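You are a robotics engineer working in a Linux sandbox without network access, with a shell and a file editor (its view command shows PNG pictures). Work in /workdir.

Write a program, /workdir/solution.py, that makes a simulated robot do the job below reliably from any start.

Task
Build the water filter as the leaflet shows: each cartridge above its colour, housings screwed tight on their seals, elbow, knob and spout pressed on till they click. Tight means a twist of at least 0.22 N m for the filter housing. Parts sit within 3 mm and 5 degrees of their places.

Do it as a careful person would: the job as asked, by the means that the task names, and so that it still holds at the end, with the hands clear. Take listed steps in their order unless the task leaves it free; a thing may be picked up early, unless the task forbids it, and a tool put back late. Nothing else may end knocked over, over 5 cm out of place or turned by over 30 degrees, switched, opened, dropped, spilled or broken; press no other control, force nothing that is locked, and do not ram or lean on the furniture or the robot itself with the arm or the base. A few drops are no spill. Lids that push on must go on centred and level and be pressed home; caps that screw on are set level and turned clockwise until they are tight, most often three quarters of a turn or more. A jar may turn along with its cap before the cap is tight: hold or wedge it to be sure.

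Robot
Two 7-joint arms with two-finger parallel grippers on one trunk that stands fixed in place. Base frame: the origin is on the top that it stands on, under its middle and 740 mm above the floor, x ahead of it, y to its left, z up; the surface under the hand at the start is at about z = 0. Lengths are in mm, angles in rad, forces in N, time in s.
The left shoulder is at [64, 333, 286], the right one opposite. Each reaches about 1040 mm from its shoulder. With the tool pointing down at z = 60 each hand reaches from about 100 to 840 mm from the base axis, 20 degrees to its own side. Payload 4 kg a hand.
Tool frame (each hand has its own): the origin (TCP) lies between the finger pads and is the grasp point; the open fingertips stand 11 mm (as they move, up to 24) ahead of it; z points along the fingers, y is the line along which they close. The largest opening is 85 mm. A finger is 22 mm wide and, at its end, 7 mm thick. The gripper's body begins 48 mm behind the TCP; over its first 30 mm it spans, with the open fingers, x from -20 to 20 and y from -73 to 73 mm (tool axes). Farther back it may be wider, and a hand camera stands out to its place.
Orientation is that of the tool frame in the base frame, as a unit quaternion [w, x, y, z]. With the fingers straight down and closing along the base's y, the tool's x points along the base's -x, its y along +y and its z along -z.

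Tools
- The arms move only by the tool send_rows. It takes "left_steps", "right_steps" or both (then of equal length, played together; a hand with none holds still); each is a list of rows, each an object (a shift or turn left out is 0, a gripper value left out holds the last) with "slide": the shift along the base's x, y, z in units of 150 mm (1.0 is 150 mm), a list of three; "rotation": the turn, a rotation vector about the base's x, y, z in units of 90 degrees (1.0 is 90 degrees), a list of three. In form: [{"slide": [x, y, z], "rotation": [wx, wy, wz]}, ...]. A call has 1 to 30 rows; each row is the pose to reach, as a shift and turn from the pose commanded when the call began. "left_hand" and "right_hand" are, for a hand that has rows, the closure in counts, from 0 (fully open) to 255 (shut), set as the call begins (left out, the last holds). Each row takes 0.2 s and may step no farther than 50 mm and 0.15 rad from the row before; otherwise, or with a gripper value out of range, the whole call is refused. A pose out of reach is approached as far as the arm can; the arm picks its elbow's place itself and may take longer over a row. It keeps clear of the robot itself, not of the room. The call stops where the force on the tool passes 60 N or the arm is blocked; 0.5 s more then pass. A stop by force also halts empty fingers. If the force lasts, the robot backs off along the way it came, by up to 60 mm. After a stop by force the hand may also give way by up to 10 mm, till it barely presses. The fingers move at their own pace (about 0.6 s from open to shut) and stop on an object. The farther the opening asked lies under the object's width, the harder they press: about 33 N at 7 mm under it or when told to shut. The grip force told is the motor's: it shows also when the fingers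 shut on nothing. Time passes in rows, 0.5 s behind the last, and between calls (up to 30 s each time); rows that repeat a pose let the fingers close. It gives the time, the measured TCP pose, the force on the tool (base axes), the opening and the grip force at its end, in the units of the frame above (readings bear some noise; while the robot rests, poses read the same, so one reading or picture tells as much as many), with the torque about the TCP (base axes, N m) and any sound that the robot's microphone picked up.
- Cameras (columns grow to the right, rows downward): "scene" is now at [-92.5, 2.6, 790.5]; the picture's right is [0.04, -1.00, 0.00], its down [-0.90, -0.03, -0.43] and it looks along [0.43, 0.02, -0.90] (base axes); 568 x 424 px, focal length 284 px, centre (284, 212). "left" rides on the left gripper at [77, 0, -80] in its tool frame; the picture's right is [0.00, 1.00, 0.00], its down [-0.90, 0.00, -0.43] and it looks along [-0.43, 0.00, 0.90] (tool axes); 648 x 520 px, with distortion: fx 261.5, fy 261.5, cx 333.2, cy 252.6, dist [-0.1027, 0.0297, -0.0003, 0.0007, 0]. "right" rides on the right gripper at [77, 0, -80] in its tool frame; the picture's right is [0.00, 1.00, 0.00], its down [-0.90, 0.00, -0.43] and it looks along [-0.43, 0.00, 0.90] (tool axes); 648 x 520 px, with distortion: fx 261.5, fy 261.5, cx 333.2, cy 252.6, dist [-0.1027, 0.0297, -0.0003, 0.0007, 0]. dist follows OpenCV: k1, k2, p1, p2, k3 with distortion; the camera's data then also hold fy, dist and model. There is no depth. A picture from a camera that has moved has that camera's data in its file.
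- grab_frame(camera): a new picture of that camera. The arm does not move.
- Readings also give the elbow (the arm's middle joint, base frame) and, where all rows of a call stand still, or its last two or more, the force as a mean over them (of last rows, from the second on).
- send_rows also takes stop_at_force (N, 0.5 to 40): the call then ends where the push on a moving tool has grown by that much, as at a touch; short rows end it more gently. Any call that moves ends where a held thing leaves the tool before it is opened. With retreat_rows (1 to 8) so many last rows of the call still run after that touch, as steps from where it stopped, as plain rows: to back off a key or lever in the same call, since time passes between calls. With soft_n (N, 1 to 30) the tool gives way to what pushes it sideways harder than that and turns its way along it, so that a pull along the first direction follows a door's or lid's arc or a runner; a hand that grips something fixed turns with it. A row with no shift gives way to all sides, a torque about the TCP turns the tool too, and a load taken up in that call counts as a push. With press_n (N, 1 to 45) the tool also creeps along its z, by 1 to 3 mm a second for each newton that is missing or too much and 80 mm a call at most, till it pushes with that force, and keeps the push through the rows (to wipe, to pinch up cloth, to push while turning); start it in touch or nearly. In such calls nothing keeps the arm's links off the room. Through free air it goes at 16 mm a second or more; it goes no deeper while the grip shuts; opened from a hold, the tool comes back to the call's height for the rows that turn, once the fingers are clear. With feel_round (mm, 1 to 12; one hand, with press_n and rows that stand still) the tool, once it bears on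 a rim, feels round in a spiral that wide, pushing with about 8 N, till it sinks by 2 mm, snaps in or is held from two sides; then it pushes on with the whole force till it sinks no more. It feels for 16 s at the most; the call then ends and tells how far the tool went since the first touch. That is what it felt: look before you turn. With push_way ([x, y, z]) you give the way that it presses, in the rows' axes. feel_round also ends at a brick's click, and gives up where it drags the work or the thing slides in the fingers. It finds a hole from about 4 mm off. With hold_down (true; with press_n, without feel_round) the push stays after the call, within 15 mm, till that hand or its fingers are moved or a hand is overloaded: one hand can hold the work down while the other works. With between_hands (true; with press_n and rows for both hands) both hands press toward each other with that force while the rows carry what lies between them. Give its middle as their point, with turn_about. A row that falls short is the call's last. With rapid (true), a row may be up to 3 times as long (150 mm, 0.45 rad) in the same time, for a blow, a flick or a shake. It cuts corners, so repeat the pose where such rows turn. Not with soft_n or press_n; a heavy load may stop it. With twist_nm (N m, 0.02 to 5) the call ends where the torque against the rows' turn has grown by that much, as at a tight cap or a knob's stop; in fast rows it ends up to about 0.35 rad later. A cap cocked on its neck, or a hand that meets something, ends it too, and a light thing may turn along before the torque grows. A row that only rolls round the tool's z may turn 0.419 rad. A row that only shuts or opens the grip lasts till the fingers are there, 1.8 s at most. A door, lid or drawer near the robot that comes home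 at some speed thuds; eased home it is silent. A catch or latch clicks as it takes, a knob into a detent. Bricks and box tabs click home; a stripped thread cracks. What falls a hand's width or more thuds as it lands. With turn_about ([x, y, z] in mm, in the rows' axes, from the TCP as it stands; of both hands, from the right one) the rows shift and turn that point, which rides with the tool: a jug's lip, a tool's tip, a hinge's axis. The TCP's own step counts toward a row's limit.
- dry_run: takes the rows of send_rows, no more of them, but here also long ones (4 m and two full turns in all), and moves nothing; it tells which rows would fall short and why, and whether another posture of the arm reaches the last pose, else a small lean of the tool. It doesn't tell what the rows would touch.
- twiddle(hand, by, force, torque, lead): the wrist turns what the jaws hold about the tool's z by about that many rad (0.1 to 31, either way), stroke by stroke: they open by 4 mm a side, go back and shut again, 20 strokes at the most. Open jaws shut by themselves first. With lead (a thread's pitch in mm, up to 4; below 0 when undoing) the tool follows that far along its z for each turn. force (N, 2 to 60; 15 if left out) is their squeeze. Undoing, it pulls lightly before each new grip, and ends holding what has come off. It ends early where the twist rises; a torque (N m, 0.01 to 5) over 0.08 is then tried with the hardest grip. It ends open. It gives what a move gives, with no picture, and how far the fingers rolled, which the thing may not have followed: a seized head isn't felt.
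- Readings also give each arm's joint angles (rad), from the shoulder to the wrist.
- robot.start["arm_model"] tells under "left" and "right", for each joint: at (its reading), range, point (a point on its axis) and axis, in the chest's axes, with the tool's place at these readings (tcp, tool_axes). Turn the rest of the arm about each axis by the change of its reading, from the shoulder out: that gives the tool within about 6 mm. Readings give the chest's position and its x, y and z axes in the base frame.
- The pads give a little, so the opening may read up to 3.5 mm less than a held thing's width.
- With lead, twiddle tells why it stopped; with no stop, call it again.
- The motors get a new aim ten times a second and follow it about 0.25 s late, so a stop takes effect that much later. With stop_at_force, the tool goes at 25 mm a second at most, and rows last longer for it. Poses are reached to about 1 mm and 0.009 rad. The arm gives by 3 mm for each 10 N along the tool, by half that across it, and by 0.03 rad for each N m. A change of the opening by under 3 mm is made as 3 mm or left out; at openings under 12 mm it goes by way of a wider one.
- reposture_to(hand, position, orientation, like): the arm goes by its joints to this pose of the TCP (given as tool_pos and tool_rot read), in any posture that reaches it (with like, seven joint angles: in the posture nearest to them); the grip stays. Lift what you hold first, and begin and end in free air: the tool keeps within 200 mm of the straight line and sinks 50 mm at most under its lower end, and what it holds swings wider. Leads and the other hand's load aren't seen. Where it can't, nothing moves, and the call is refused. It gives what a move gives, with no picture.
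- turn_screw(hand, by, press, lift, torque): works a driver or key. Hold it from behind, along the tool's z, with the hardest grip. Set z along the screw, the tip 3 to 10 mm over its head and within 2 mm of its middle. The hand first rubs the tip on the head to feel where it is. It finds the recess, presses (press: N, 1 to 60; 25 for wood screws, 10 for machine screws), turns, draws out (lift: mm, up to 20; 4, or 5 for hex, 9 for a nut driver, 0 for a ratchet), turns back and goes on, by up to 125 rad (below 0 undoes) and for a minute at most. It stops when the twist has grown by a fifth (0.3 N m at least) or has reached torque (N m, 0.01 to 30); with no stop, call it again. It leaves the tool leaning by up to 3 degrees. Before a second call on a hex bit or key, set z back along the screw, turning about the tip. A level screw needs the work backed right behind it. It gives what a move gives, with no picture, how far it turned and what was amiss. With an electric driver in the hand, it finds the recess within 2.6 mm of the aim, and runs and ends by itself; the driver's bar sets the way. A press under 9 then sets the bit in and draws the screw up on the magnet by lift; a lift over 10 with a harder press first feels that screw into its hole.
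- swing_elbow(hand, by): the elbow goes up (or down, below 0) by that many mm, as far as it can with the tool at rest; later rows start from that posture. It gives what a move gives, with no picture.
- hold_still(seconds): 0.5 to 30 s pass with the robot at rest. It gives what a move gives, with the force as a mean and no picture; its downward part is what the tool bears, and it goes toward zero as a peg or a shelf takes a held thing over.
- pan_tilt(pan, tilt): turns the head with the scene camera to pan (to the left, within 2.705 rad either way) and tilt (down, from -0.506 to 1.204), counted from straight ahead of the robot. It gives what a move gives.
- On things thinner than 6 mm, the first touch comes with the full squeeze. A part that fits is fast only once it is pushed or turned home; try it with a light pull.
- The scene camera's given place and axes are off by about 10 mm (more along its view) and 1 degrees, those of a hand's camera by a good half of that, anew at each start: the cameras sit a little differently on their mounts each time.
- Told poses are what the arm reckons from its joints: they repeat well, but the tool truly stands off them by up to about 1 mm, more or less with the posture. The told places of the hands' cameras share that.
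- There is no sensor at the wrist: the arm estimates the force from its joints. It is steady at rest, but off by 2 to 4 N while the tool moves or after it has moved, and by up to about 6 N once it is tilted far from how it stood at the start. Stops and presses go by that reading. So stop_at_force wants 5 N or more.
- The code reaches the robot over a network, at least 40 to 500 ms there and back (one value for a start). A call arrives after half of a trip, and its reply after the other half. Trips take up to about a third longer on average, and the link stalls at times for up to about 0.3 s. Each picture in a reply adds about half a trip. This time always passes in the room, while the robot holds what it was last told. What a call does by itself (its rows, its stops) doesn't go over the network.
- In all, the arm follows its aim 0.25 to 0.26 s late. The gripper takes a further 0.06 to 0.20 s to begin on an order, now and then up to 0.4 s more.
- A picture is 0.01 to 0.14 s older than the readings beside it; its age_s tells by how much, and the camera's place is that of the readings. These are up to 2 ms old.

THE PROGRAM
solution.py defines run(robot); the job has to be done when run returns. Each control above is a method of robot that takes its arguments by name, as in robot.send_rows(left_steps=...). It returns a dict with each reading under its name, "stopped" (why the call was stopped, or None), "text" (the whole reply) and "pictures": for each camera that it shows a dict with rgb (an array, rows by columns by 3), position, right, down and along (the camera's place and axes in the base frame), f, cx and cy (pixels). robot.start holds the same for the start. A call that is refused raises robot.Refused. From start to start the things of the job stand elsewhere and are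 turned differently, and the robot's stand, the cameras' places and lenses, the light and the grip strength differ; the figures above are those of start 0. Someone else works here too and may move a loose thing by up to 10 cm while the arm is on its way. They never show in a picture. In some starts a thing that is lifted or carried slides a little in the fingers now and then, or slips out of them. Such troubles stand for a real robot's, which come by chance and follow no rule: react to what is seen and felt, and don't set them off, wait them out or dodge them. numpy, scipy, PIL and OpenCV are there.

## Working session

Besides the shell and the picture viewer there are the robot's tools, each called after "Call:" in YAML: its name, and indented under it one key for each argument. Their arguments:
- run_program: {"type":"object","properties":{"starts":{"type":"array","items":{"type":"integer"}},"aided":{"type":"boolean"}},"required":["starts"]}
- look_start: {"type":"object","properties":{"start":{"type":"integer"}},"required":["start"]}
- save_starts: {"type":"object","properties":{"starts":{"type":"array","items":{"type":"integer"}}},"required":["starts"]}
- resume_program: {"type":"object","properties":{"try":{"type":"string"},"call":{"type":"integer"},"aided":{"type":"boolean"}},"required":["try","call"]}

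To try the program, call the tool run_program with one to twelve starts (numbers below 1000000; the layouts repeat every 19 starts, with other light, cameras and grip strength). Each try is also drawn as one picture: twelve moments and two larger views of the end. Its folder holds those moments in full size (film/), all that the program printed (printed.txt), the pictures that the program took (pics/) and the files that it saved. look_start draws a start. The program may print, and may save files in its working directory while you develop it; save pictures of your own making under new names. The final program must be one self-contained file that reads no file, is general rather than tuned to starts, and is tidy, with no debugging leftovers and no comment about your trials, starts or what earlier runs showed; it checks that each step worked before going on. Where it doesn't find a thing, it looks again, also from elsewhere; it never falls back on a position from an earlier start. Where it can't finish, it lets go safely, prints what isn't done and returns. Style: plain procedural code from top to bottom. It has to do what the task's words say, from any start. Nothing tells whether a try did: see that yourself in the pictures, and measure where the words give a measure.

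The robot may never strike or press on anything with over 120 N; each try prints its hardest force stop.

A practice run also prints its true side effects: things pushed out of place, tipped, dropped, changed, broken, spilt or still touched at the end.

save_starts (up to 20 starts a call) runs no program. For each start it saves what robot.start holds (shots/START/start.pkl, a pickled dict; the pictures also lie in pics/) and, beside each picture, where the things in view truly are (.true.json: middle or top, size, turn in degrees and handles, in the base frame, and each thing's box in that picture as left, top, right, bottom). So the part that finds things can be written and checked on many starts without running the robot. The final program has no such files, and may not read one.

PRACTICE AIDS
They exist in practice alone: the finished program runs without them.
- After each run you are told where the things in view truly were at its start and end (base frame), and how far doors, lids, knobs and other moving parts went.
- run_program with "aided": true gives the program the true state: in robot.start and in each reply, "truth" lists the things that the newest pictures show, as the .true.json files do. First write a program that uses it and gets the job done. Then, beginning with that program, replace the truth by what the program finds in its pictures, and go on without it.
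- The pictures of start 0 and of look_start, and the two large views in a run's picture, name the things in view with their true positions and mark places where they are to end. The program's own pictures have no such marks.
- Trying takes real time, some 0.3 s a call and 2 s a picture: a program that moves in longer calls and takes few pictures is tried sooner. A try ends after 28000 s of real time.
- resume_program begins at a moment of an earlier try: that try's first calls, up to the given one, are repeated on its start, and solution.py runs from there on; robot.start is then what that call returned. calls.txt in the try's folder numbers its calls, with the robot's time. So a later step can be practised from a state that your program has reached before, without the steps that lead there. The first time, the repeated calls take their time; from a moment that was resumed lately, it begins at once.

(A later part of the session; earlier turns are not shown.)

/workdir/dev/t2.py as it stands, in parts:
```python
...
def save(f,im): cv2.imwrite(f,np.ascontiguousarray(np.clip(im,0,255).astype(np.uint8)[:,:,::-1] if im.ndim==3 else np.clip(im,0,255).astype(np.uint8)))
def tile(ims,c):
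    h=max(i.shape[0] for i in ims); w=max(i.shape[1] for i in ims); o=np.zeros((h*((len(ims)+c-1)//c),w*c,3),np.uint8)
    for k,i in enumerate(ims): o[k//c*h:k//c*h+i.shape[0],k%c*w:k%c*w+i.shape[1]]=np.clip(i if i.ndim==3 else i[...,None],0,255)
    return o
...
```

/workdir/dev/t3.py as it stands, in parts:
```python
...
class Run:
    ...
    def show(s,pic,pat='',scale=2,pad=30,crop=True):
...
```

```bash
kill -- -$(cat /tmp/bash_jobs.1000/309f8e619059/pid); cd /workdir/dev; cat a7.py; cat t3.py; cat src/32_fit.py
```

```text
# replay of measure_held over logged runs: a7.py kinds run...
import sys,time
exec(open('/workdir/dev/t3.py').read())
TRUE_NAME={'housing':'filter housing','white cartridge':'sediment cartridge','black cartridge':'carbon cartridge','orange cartridge':'mineral cartridge','knob':'valve knob','elbow':'inlet elbow','spout':'swivel spout'}
MID={'elbow':(8.75,0,21),'spout':(22.5,0,65),'housing':(0,0,46),'cartridge':(0,0,40),'knob':(0,0,11.5)}
last=[]
def note(text,thing=None,pose=None,share=0): last.append((text,share))
for name in sys.argv[2:]:
    r=Run(name); N=r.notes; cur=None
    for i,nt in enumerate(N):
        if nt['kind'] not in sys.argv[1].split(','): continue
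        if nt['text']=='looks':
            (h,(_,_,ih,w)),=nt['held'].items(); r.state(nt['n']); cur=[ih,inverse(tool_pose(h))@nt['pose']]
        if nt['text'].startswith('held ') and 'prior' in nt['text'] and cur:
            r.world(nt); (h,_),=nt['held'].items(); t=S.held[h]; t.in_hand,t.looks=cur; v=r.view(nt['pic']); last.clear(); t0=time.time()
            measure_held(h,v); cur=[t.in_hand,t.looks]
            old=N[i+1]['pose'] if i+1<len(N) and N[i+1]['text']=='SLID' else nt['pose']; new=tool_pose(h)@t.in_hand
            tr=[np.array(u['centre']) for u in v.truth or [] if u['name']==TRUE_NAME[t.name]]
            e=[min([np.linalg.norm((p@shift(*MID[t.kind]))[:3,3]-c) for c in tr] or [-1]) for p in (old,new)]
            stem=np.linalg.norm(old[:3,3]-new[:3,3])
            if abs(e[0]-e[1])>.7 or stem>1: print(name,nt['pic'],t.name,'old %.1f new %.1f stem moved %.1f'%(*e,stem),[(a,round(b,2)) for a,b in last],'%.1fs'%(time.time()-t0),flush=True)
# viewer for runs made with dev/dbg.py
exec(open('/workdir/dev/t2.py').read())
import re,os
def note(*a): pass
def note_call(*a): pass
class Run:
    def __init__(s,name):
        s.dir=glob.glob(f'/workdir/runs/{name}')[0]; s.L=pickle.load(open(s.dir+'/log.pkl','rb')); r=R(); r.start=s.L[0]['out']
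        if 'arm_model' not in r.start: r.start['arm_model']=pickle.load(open('/workdir/shots/0/start.pkl','rb'))['arm_model']
        begin(r); S.wall=500; S.furniture=[]
        if os.path.exists(s.dir+'/notes.pkl'):
            d=pickle.load(open(s.dir+'/notes.pkl','rb')); s.notes=d['notes']; S.mounts=d['mounts']; S.wall=d['wall']; S.base_place=d['base_place']; s.heights=d['heights']
        else:
            l=[l for l in open(s.dir+'/dbg.txt') if ' mounts ' in l][0]; S.mounts=eval(l[l.index('{'):l.index('}')+1],{'array':np.array})
        s.pics=[i for i,l in enumerate(s.L) if l['name']=='grab_frame']
        for i in s.pics[:16]: s.view(i)
    def state(s,n):
        for l in s.L[:n+1]:
            if l['out']: S.read.update({k:v for k,v in l['out'].items() if k!='pictures'})
    def view(s,n):
        s.state(n); (c,p),=s.L[n]['out']['pictures'].items(); v=make_view(c,{**p,'rgb':cv2.imdecode(p['rgb'],1)}); v.truth=s.L[n]['out'].get('truth'); return v
    def world(s,nt):
        S.things=[Thing(kind=k,name=n,pose=p,paints=THINGS[i][2]) for i,(k,n,p) in enumerate(nt['world'])]; S.base,S.board=S.things[:2]; S.held=dict.fromkeys(HANDS)
        for h,(k,n,ih,w) in nt['held'].items():
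            t=[t for t in S.things if t.name==n and t.pose is None][0]; t.in_hand=ih; t.width=w; S.held[h]=t
    def clutter(s):
        cell=6.; field=ndimage.distance_transform_edt((np.arange(75)+.5)*cell>s.heights[...,None],cell)-cell/2
        S.clutter=SimpleNamespace(origin=np.r_[EVERYWHERE[0],cell/2],cell=cell,field=field.astype(np.float32))
    def show(s,pic,pat='',scale=2,pad=30,crop=True):
        nts=[nt for nt in s.notes if nt['pic']==pic and re.search(pat,nt['text']+' '+nt['name']) and nt['pose'] is not None]
        if nts: s.world(nts[-1])
        v=s.view(pic); T=[]
        for nt in nts:
            c=[t for t in S.things if t.name==nt['name']]; t=min(c,key=lambda t:-1 if t.pose is None else np.linalg.norm(t.pose[:3,3]-nt['pose'][:3,3])); T.append((t,nt['pose']))
        im=cv2.resize(v.rgb,None,fx=scale,fy=scale,interpolation=cv2.INTER_CUBIC); al=[]
        for t,p in T:
            e=edges_of(v,t,p,2)
            if e:
                al.append(e.spots)
                for u,o,w in zip(e.spots,e.offsets,e.weights): cv2.circle(im,tuple(int(round(x)) for x in (u+.5)*scale-.5),1,(255,0,0) if w>.5 and abs(o)<1.2 else (255,255,0),-1)
        if crop and al:
            al=np.vstack(al); a=np.maximum((al.min(0)-pad)*scale,0).astype(int); b=((al.max(0)+pad)*scale).astype(int); im=im[a[1]:b[1],a[0]:b[0]]
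        return im
# ---------------------------------------------------------------- fitting shapes to edges

CONTRAST = np.array([[1 / 3, 1 / 3, 1 / 3], [1.3, -1.3, 0], [0, -1.3, 1.3]], np.float32)
# Edges of one open finger in the tool's frame; the other finger's are their mirror images.
FINGER_EDGES = np.array([[(9.3, 42.8, 8.8), (9.3, 49.1, 8.9)], [(-7.5, 42.8, 10.7), (9.6, 42.9, 10.5)],
                         [(-11.9, 43, -25.1), (-11.7, 43.05, 9.7)], [(10.2, 49.2, 8.9), (10.3, 49.7, 2.7)],
                         [(6.2, 56.55, -9.9), (6, 56.75, -23)], [(8.15, 60.6, -33.05), (8.45, 65.4, -35.1)],
                         [(15.7, 19.1, -61.75), (16.15, 29.2, -50.1)], [(10.35, 9, -49.4), (9.85, 18.5, -49.15)],
                         [(12.1, 72.5, -45), (13.15, 74.4, -61.1)]])


def outline(view, piece, pose):
    """Points along the outline of a convex piece, and the outline's direction at each."""
    points = place(pose, piece.points)
    local = place(inverse(eye(view)), points[:, :3])
    points, local = points[local[:, 2] > 10], local[local[:, 2] > 10]
    if len(points) < 3:
        return points[:0], points[:0]
    flat = local[:, :2] / local[:, 2:] * view.focus
    first = cv2.convexHull(flat.astype(np.float32), returnPoints=False)[:, 0]
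    second = np.roll(first, -1)
    lengths = np.linalg.norm(flat[second] - flat[first], axis=1) + 1e-9
    ends = np.cumsum(lengths)
    count = int(np.clip(ends[-1] / 3, 4, 400))
    along = (np.arange(count) + 0.5) * ends[-1] / count
    k = np.searchsorted(ends, along)
    a, b, share = first[k], second[k], 1 - (ends[k] - along) / lengths[k]
    share = share * local[a, 2] / (share * local[a, 2] + (1 - share) * local[b, 2])
    tangents = unit(points[b] - points[a])
    keep = np.abs(tangents @ (pose @ piece.pose)[:3, 2]) >= (0.9 if piece.link else 0)
    return (points[a] + (points[b] - points[a]) * share[:, None])[keep], tangents[keep]


def covered(view, points, owners, kind, pose, skip):
    """Which points on a thing are hidden from the camera by its other pieces or by other things."""
    hidden = np.zeros(len(points), bool)
    rays = unit(eye(view)[:3, 3] - points)
    others = [(other.kind, at) for other, at in [(other, other.pose) for other in S.things] + view.held
              if other is not skip and at is not None]
    for number, (other, at) in enumerate([(kind, pose)] + others):
        for index, piece in enumerate(SHAPES[other]):
            middle, size = (at @ piece.pose)[:3, 3], np.linalg.norm(piece.half)
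            nearest = ((middle - points) * rays).sum(1)
            miss = np.linalg.norm(points + rays * np.maximum(nearest, 0)[:, None] - middle, axis=1)
            test = (miss < size + 1) & ~hidden & ((owners != index) | (number > 0))
            if test.any():
                steps = np.maximum(nearest[test, None] + np.linspace(-size, size, 16 if size < 60 else 90), 2)
                depth = depth_field(piece, at, points[test, None] + rays[test, None] * steps[..., None])
                hidden[test] = depth.min(1) < (0.3 if number else -0.2)
    return hidden


def search_edges(view, points, tangents, reach):
    """For points on expected edges: how far off the picture's edges lie, how strong they are, and the change
    of that distance as the points move."""
    to_camera = inverse(eye(view))
    spots, *moved = (pixels(view, place(to_camera, points + 0.01 * step)) for step in (0, tangents, *np.eye(3)))
    along = unit(moved[0] - spots)
    normals = np.c_[along[:, 1], -along[:, 0]]
    slopes = np.stack([((other - spots) * normals).sum(1) / 0.01 for other in moved[1:]], 1)
    steps = np.arange(-reach - 1.5, reach + 1.6, 0.5)
    image, across = view.rgb.astype(np.float32), steps[:, None] * normals[:, None]
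    profile = sum(sample(image, (spots + k * along)[:, None] + across) for k in (-1, 0, 1)) / 3
    rise, steps = np.linalg.norm((profile[:, 4:] - profile[:, :-4]) @ CONTRAST.T, axis=2), steps[2:-2]
    peaks = (rise[:, 1:-1] >= rise[:, :-2]) & (rise[:, 1:-1] > rise[:, 2:])
    k = np.argmax(peaks * np.sqrt(rise[:, 1:-1]) * np.exp(-0.5 * (steps[1:-1] / reach) ** 2), 1) + 1
    a, b, c = (rise[np.arange(len(k)), k + d] for d in (-1, 0, 1))
    offsets = steps[k] + 0.25 * np.clip((a - c) / np.minimum(a - 2 * b + c, -1e-6), -2, 2)
    return SimpleNamespace(points=points, spots=spots, normals=normals, slopes=slopes, offsets=offsets,
                           weights=ramp(b, 7, 20) * peaks.any(1))


def edges_of(view, thing, pose, reach):
    """The picture's edges near those parts of a thing's outline that the camera should see, or None."""
    lines = [outline(view, piece, pose) for piece in SHAPES[thing.kind] + RIMS.get(thing.kind, [])]
    points, tangents = (np.vstack(v) for v in zip(*lines))
    owners = np.repeat(np.arange(len(lines)), [len(line[0]) for line in lines])
    seen = sight(view, points)[1] if len(points) else np.zeros(0, bool)
    if seen.any():
        seen[seen] = ~covered(view, points[seen], owners[seen], thing.kind, pose, thing)
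    return search_edges(view, points[seen], tangents[seen], reach) if seen.sum() > 3 else None


def all_edges(views, thing, pose, reach):
    """Pairs of a view and a thing's edges in it. The housings on the base count as part of it."""
    parts = [(thing, pose)] + [(part, pose @ part.seat) for part in S.things
                               if thing is S.base and part.kind == "housing" and part.seat is not None]
    pairs = [(view, edges_of(view, part, at, reach)) for view in views for part, at in parts]
    return [(view, edges) for view, edges in pairs if edges]


def motion_slopes(edges, frame):
    """The change of the edges' distances with a twist of the thing in this frame."""
    slopes, points = edges.slopes @ frame[:3, :3], place(inverse(frame), edges.points)
    return np.c_[slopes, np.cross(points, slopes) / 100]


def robust_step(slopes, offsets, weights, now, spread, tolerance):
    """The step that best explains the offsets, with outliers played down and with the unknowns held near zero."""
    step, stiffness = np.zeros(len(now)), 1 / np.square(spread)
    for _ in range(4):
        trust = weights / (1 + ((offsets - slopes @ step) / tolerance) ** 2) ** 2
        step = np.linalg.solve(slopes.T @ (slopes * trust[:, None]) + np.diag(stiffness),
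                               slopes.T @ (offsets * trust) - stiffness * now)
    return step


def middle_of(kind, pose):
    points = place(pose, points_of(kind))
    return (points.min(0) + points.max(0)) / 2


def apart(kind, pose, other):
    """How far a thing's middle at one pose lies from its middle at another."""
    return np.linalg.norm(middle_of(kind, pose) - middle_of(kind, other))


def distance_between(thing, other):
    if thing.pose is None or other.pose is None:
        return np.inf
    return np.linalg.norm(middle_of(thing.kind, thing.pose) - middle_of(other.kind, other.pose))


def fit(views, thing, pose, spread, reaches=(5, 4, 3, 2, 2), frame=None):
    """Moves a thing from this pose, as freely as the spread allows, onto its edges in the views.

    Gives the new pose and the share of its outline that lies on edges.
    """
    frame = shift(*middle_of(thing.kind, pose)) if frame is None else frame
    change, share = np.zeros(6), 0.0
    for reach in reaches:
        now = frame @ twist(change) @ inverse(frame) @ pose
        found = [edges for _, edges in all_edges(views, thing, now, reach)]
        if not found:
            break
        slopes = np.vstack([motion_slopes(edges, frame @ shift(*change[:3])) for edges in found])
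        offsets, weights = (np.concatenate(v) for v in zip(*[(edges.offsets, edges.weights) for edges in found]))
        step = robust_step(slopes, offsets, weights, change, spread, 0.4 + reach / 2)
        change = change + step
        share = (weights * (np.abs(offsets - slopes @ step) < 1.2)).sum() / max(len(weights), 15)
    return frame @ twist(change) @ inverse(frame) @ pose, share


def best_of(fits):
    """Of pairs of a pose and its share, the one that fits best."""
    return max(fits, key=lambda pair: pair[1])


def best_slide(views, thing, pose, across, along):
    """The pose slid over the table, by up to so much across and along its y, onto the most edges."""
    grid = np.stack(np.meshgrid(np.arange(-across, across + 0.1, 0.75), np.arange(-along, along + 0.1, 0.75), 0), -1)
    slides = place(turn("z", heading(pose[:3, 1]) - 90), grid.reshape(-1, 3)).astype(np.float32)
    score = -0.01 * np.linalg.norm(slides, axis=1)
    for view, edges in all_edges(views, thing, pose, 1):
        image = view.rgb.astype(np.float32)
        spots = pixels(view, place(inverse(eye(view)), edges.points[::2] + slides[:, None]))
        rise = sample(image, spots + edges.normals[::2]) - sample(image, spots - edges.normals[::2])
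        score += np.sqrt(np.minimum(np.linalg.norm(rise @ CONTRAST.T, axis=2), 60)).sum(1)
    return shift(*slides[np.argmax(score)]) @ pose


def finger_edges(view):
    """Points along the open fingers' edges as the camera's mount is told to be, and the edges' directions."""
    lines = np.vstack([FINGER_EDGES, FINGER_EDGES[:, ::-1] * [1, -1, 1]])
    shares = [(line, k) for line in lines for k in np.arange(0.7, np.linalg.norm(line[1] - line[0]), 1.4)]
    tangents = np.array([unit(line[1] - line[0]) for line, _ in shares])
    points = np.array([line[0] for line, _ in shares]) + tangents * np.array([[k] for _, k in shares])
    tool = view.told @ inverse(MOUNT)
    return place(tool, points), tangents @ tool[:3, :3].T


def find_fingers(views):
    """A first guess of how a hand's camera sits on its mount, from where its pictures show the open fingers."""
    view = views[0]
    light = np.mean([np.clip(other.colour[..., 0], -1.5, -0.3) for other in views], 0)
    light = cv2.GaussianBlur(light.astype(np.float32), (0, 0), 2)
    points, tangents = (v[::2] for v in finger_edges(view))
    normals = search_edges(view, points, tangents, 1).normals
    steps = np.arange(-21, 21.1, 1.5)
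    shifts = np.stack(np.meshgrid(steps[4:-4], steps[4:-4], steps), -1).reshape(-1, 3)
    spots = pixels(view, place(inverse(view.told), points) - shifts[:, None])
    rise = sample(light, spots + 3 * normals) - sample(light, spots - 3 * normals)
    score = (rise * (spots[..., 1] < len(light) - 3)).sum(1)
    S.mounts[view.camera] = np.r_[shifts[np.argmax(score)], 0, 0, 0]


def calibrate(views, things, reaches):
    """Fits the cameras' mounts, and the places of things that stand flat on the table, to all views at once."""
    cameras = list(S.mounts)
    spread = np.array([8, 8, 8, 1.5, 1.5, 1.5] * len(cameras) + [50, 50, 0.001, 0.001, 0.001, 30] * len(things))
    for reach in reaches:
        slopes, offsets, weights = [], [], []
        for view in views:
            found = [(len(cameras) + k, edges_of(view, thing, thing.pose, reach)) for k, thing in enumerate(things)]
            if view.camera in HANDS:
                points, tangents = finger_edges(view)
                found.append((None, search_edges(view, points, tangents, reach)))
                found[-1][1].weights *= 0.3 * (found[-1][1].spots[:, 1] < len(view.rgb) - 5)
            for k, edges in found:
                if edges:
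                    rows = np.zeros((len(edges.offsets), len(cameras) + len(things), 6))
                    rows[:, cameras.index(view.camera)] = -motion_slopes(edges, eye(view))
                    if k:
                        rows[:, k] = motion_slopes(edges, things[k - len(cameras)].pose)
                    slopes.append(rows.reshape(len(rows), -1))
                    offsets.append(edges.offsets)
                    weights.append(edges.weights)
        now = np.r_[np.ravel([S.mounts[camera] for camera in cameras]), np.zeros(6 * len(things))]
        slopes, offsets, weights = (np.concatenate(v) for v in (slopes, offsets, weights))
        steps = robust_step(slopes, offsets, weights, now, spread, 0.4 + reach / 2).reshape(-1, 6)
        for camera, step in zip(cameras, steps):
            S.mounts[camera] = S.mounts[camera] + step
        for thing, step in zip(things, steps[len(cameras):]):
            thing.pose = thing.pose @ twist(step)
    for view in views:
        view.shade = None
```

```bash
cd /workdir; ls; ls tries 2>/dev/null | tail -30; ls dev | head -100; df -h /workdir | tail -1
```

```text
dev
pics
runs
shots
solution.py
start0
v.png
a1.py
a2.py
a3.py
a4.py
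a5.py
a6.py
a7.py
aid.py
b1.py
b2.py
ba1.py
c1.py
c10.py
c11.py
c12.py
c13.py
c14.py
c15.py
c16.py
c17.py
c2.py
c20.py
c21.py
c22.py
c23.py
c24.py
c3.py
c4.py
c5.py
c6.py
c7.py
c8.py
c9.py
chk.py
dbg.py
e1.py
e2.py
e3.py
e4.py
e5.py
e6.py
e7.py
ed.py
eq.py
f0.py
f1.py
f2.py
f3.py
finds
fing.pkl
fing.py
g1.py
g2.py
g3.py
k0.py
k1.py
k2.py
k3.py
k4.py
k5.py
lib0.py
mk.sh
mont.py
o1.txt
o2.txt
resume.py
s1.py
s2.py
s3.py
sf.py
sf2.pkl
sf3.pkl
sf3.py
src
src_025
src_041
src_045
src_047
src_048
src_050b
src_052
src_055
src_062
src_065
src_066
survey_only.py
t1.py
t2.py
t3.py
tight.py
tum.py
v0.py
worlds
wrap.py
x1.py
x2.py
x3.py
x4.py
x5.py
x6.py
/dev/vda        252G   17G   65G  21% /
```

```bash
cd /workdir; grep -n -i -E "spout" runs/066_start140/dbg.txt | tail -40; cd dev; cat > /tmp/v.py <<'E'
exec(open('/workdir/dev/t3.py').read())
r=Run('066_start140')
ims=[r.show(923,'looks',3),r.show(925,'prior',3),r.show(925,'SLID',3)]
save('/tmp/a.png',tile(ims,3))
E
python /tmp/v.py
```

```text
357: 903 p903 1768.8 move spout right (0, 45, 0, 270) open 47.0 last True cost 5.2
358: 918 p918 1797.9 confirm spout 0.52 at 159.3,69.5,8.4 tilt 93.8 yaw 95.0 | err -0.7,-0.5,-0.6 true tilt 94 yaw 17.0
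359: 920 p920 1800.2 confirm spout 0.68 at 159.7,70.5,8.4 tilt 93.7 yaw 95.4 | err -0.3,0.5,-0.6 true tilt 94 yaw 17.0
361: 923 p923 1804.8 confirm spout 0.53 at 159.0,69.6,8.1 tilt 93.3 yaw 95.7 | err -0.0,-0.4,-0.9 true tilt 94 yaw 23.0
362: 923 p923 1804.8 looks spout 0.00 at 158.4,69.6,6.2 tilt 93.4 yaw 95.7 | err -0.6,-0.4,-2.8 true tilt 94 yaw 23.0
363: 925 p925 1807.6 held 33 prior spout 0.44 at 159.0,69.3,57.8 tilt 93.2 yaw 95.8 | err -0.0,-0.7,-0.2 true tilt 94 yaw 23.0
364: 925 p925 1807.6 SLID spout 0.70 at 156.8,69.0,49.0 tilt 93.4 yaw 95.5 | err -2.2,-1.0,-9.0 true tilt 94 yaw 23.0
365: 943 p943 1842.5 held 33 prior spout 0.75 at 364.9,-85.6,136.8 tilt 0.2 yaw -179.9 | err 0.9,9.4,-1.2 true tilt 1 yaw -91.0
367: 946 p946 1848.9 held 33 prior spout 0.78 at 365.1,-85.0,124.2 tilt 0.2 yaw -179.8 | err 1.1,10.0,-0.8 true tilt 1 yaw -90.0
378: 965 p946 1905.0 SETBACK the spout did not click
379: 966 p946 1906.8 move spout right (1, 50, 0, 300) open 47.0 last True cost 4.5
380: 970 p970 1912.9 confirm spout 0.33 at 363.7,-83.1,100.8 tilt 0.6 yaw 179.2 | err 50.7,101.9,88.8 true tilt 90 yaw -30.0
381: 970 p970 1912.9 SETBACK the spout is not where it was
384: 998 p998 1954.1   guess 0.62 False spout 0.66 at 313.1,-185.2,9.5 tilt 91.6 yaw -130.2 | err 0.1,-0.2,-2.5 true tilt 90 yaw -30.0
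385: 998 p998 1954.1   guess 0.17 False spout 0.21 at 534.9,-94.5,9.1 tilt 94.1 yaw 174.4 | err 221.9,90.5,-2.9 true tilt 90 yaw -30.0
386: 998 p998 1954.1   guess 0.32 False spout 0.33 at 535.8,-88.5,8.9 tilt 93.4 yaw 1.5 | err 222.8,96.5,-3.1 true tilt 90 yaw -30.0
387: 998 p998 1954.1   guess 0.31 False spout 0.29 at 326.6,-196.2,8.9 tilt 93.8 yaw -128.6 | err 13.6,-11.2,-3.1 true tilt 90 yaw -30.0
388: 998 p998 1954.1   guess 0.20 False spout 0.17 at 525.7,-293.0,8.7 tilt 94.7 yaw -141.9 | err 212.7,-108.0,-3.3 true tilt 90 yaw -30.0
389: 998 p998 1954.1   guess 0.21 False spout 0.17 at 520.2,-92.3,8.8 tilt 94.5 yaw -146.4 | err 207.2,92.7,-3.2 true tilt 90 yaw -30.0
390: 998 p998 1954.1   guess 0.69 True spout 0.66 at 313.3,-185.3,10.9 tilt 90.8 yaw -130.4 | err 0.3,-0.3,-1.1 true tilt 90 yaw -30.0
391: 998 p998 1954.1   standing spout 0.26 at 378.2,-109.2,99.0 tilt 4.9 yaw -106.6 | err 65.2,75.8,87.0 true tilt 90 yaw -30.0
392: 998 p998 1954.1   guess 0.72 True spout 0.67 at 313.1,-185.0,11.5 tilt 90.4 yaw -130.5 | err 0.1,0.0,-0.5 true tilt 90 yaw -30.0
393: 998 p998 1954.1   guess 0.62 False spout 0.66 at 313.1,-185.3,9.5 tilt 91.6 yaw -130.2 | err 0.1,-0.3,-2.5 true tilt 90 yaw -30.0
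394: 998 p998 1954.1   guess 0.72 True spout 0.67 at 313.1,-185.0,11.5 tilt 90.3 yaw -130.5 | err 0.1,0.0,-0.5 true tilt 90 yaw -30.0
395: 998 p998 1954.1   guess 0.62 False spout 0.66 at 313.1,-185.2,9.5 tilt 91.7 yaw -130.2 | err 0.1,-0.2,-2.5 true tilt 90 yaw -30.0
396: 998 p998 1954.1   guess 0.56 True spout 0.46 at 313.6,-180.9,24.0 tilt 104.7 yaw -124.8 | err 0.6,4.1,12.0 true tilt 90 yaw -30.0
397: 998 p998 1954.1   guess 0.55 True spout 0.59 at 315.0,-182.7,18.3 tilt 94.9 yaw -133.2 | err 2.0,2.3,6.3 true tilt 90 yaw -30.0
398: 998 p998 1954.1 taken 1.39 True spout 0.00 at 313.1,-185.0,11.5 tilt 90.4 yaw -130.5 | err 0.1,0.0,-0.5 true tilt 90 yaw -30.0
399: 998 p998 1954.1 refound spout 1.00 at 313.1,-185.0,11.5 tilt 90.4 yaw -130.5 | err 0.1,0.0,-0.5 true tilt 90 yaw -30.0
400: 998 p998 1954.1 move spout right (0, 45, 0, 270) open 47.0 last True cost 6.6
401:1014 p1014 2007.9 confirm spout 0.76 at 313.1,-184.5,10.8 tilt 91.6 yaw -130.6 | err 0.1,0.5,-1.2 true tilt 90 yaw -30.0
402:1016 p1016 2010.3 confirm spout 0.67 at 313.3,-185.0,10.6 tilt 90.8 yaw -130.8 | err 0.3,-0.0,-1.4 true tilt 90 yaw -30.0
404:1019 p1019 2014.0 confirm spout 0.75 at 313.2,-185.4,10.2 tilt 88.6 yaw -130.7 | err 0.2,-0.4,-1.8 true tilt 89 yaw -16.0
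405:1019 p1019 2014.0 looks spout 0.00 at 313.2,-185.5,9.9 tilt 88.6 yaw -130.7 | err 0.2,-0.5,-2.1 true tilt 89 yaw -16.0
406:1021 p1021 2017.0 held 33 prior spout 0.69 at 313.1,-184.7,59.6 tilt 88.6 yaw -130.7 | err 0.1,0.3,-1.4 true tilt 90 yaw -15.0
407:1021 p1021 2017.0 SLID spout 0.80 at 313.3,-184.6,60.7 tilt 88.4 yaw -130.2 | err 0.3,0.4,-0.3 true tilt 90 yaw -15.0
408:1032 p1032 2038.9 held 33 prior spout 0.72 at 364.7,-85.3,137.3 tilt 0.2 yaw -179.9 | err 0.7,0.7,0.3 true tilt 1 yaw -90.0
410:1035 p1035 2046.2 held 33 prior spout 0.69 at 364.7,-84.3,123.8 tilt 0.2 yaw -179.7 | err 0.7,0.7,-0.2 true tilt 1 yaw -90.0
414:1073 p1073 2110.3 turn spout 0.84 at 365.0,-84.8,100.8 tilt 0.1 yaw -179.7 | err -0.0,0.2,-0.2 true tilt 0 yaw -89.0
416:1074 p1074 2110.3 seated spout 0.00 at 365.6,-84.7,101.1 tilt 0.0 yaw -179.3 | err 0.6,0.3,0.1 true tilt 0 yaw -89.0
```

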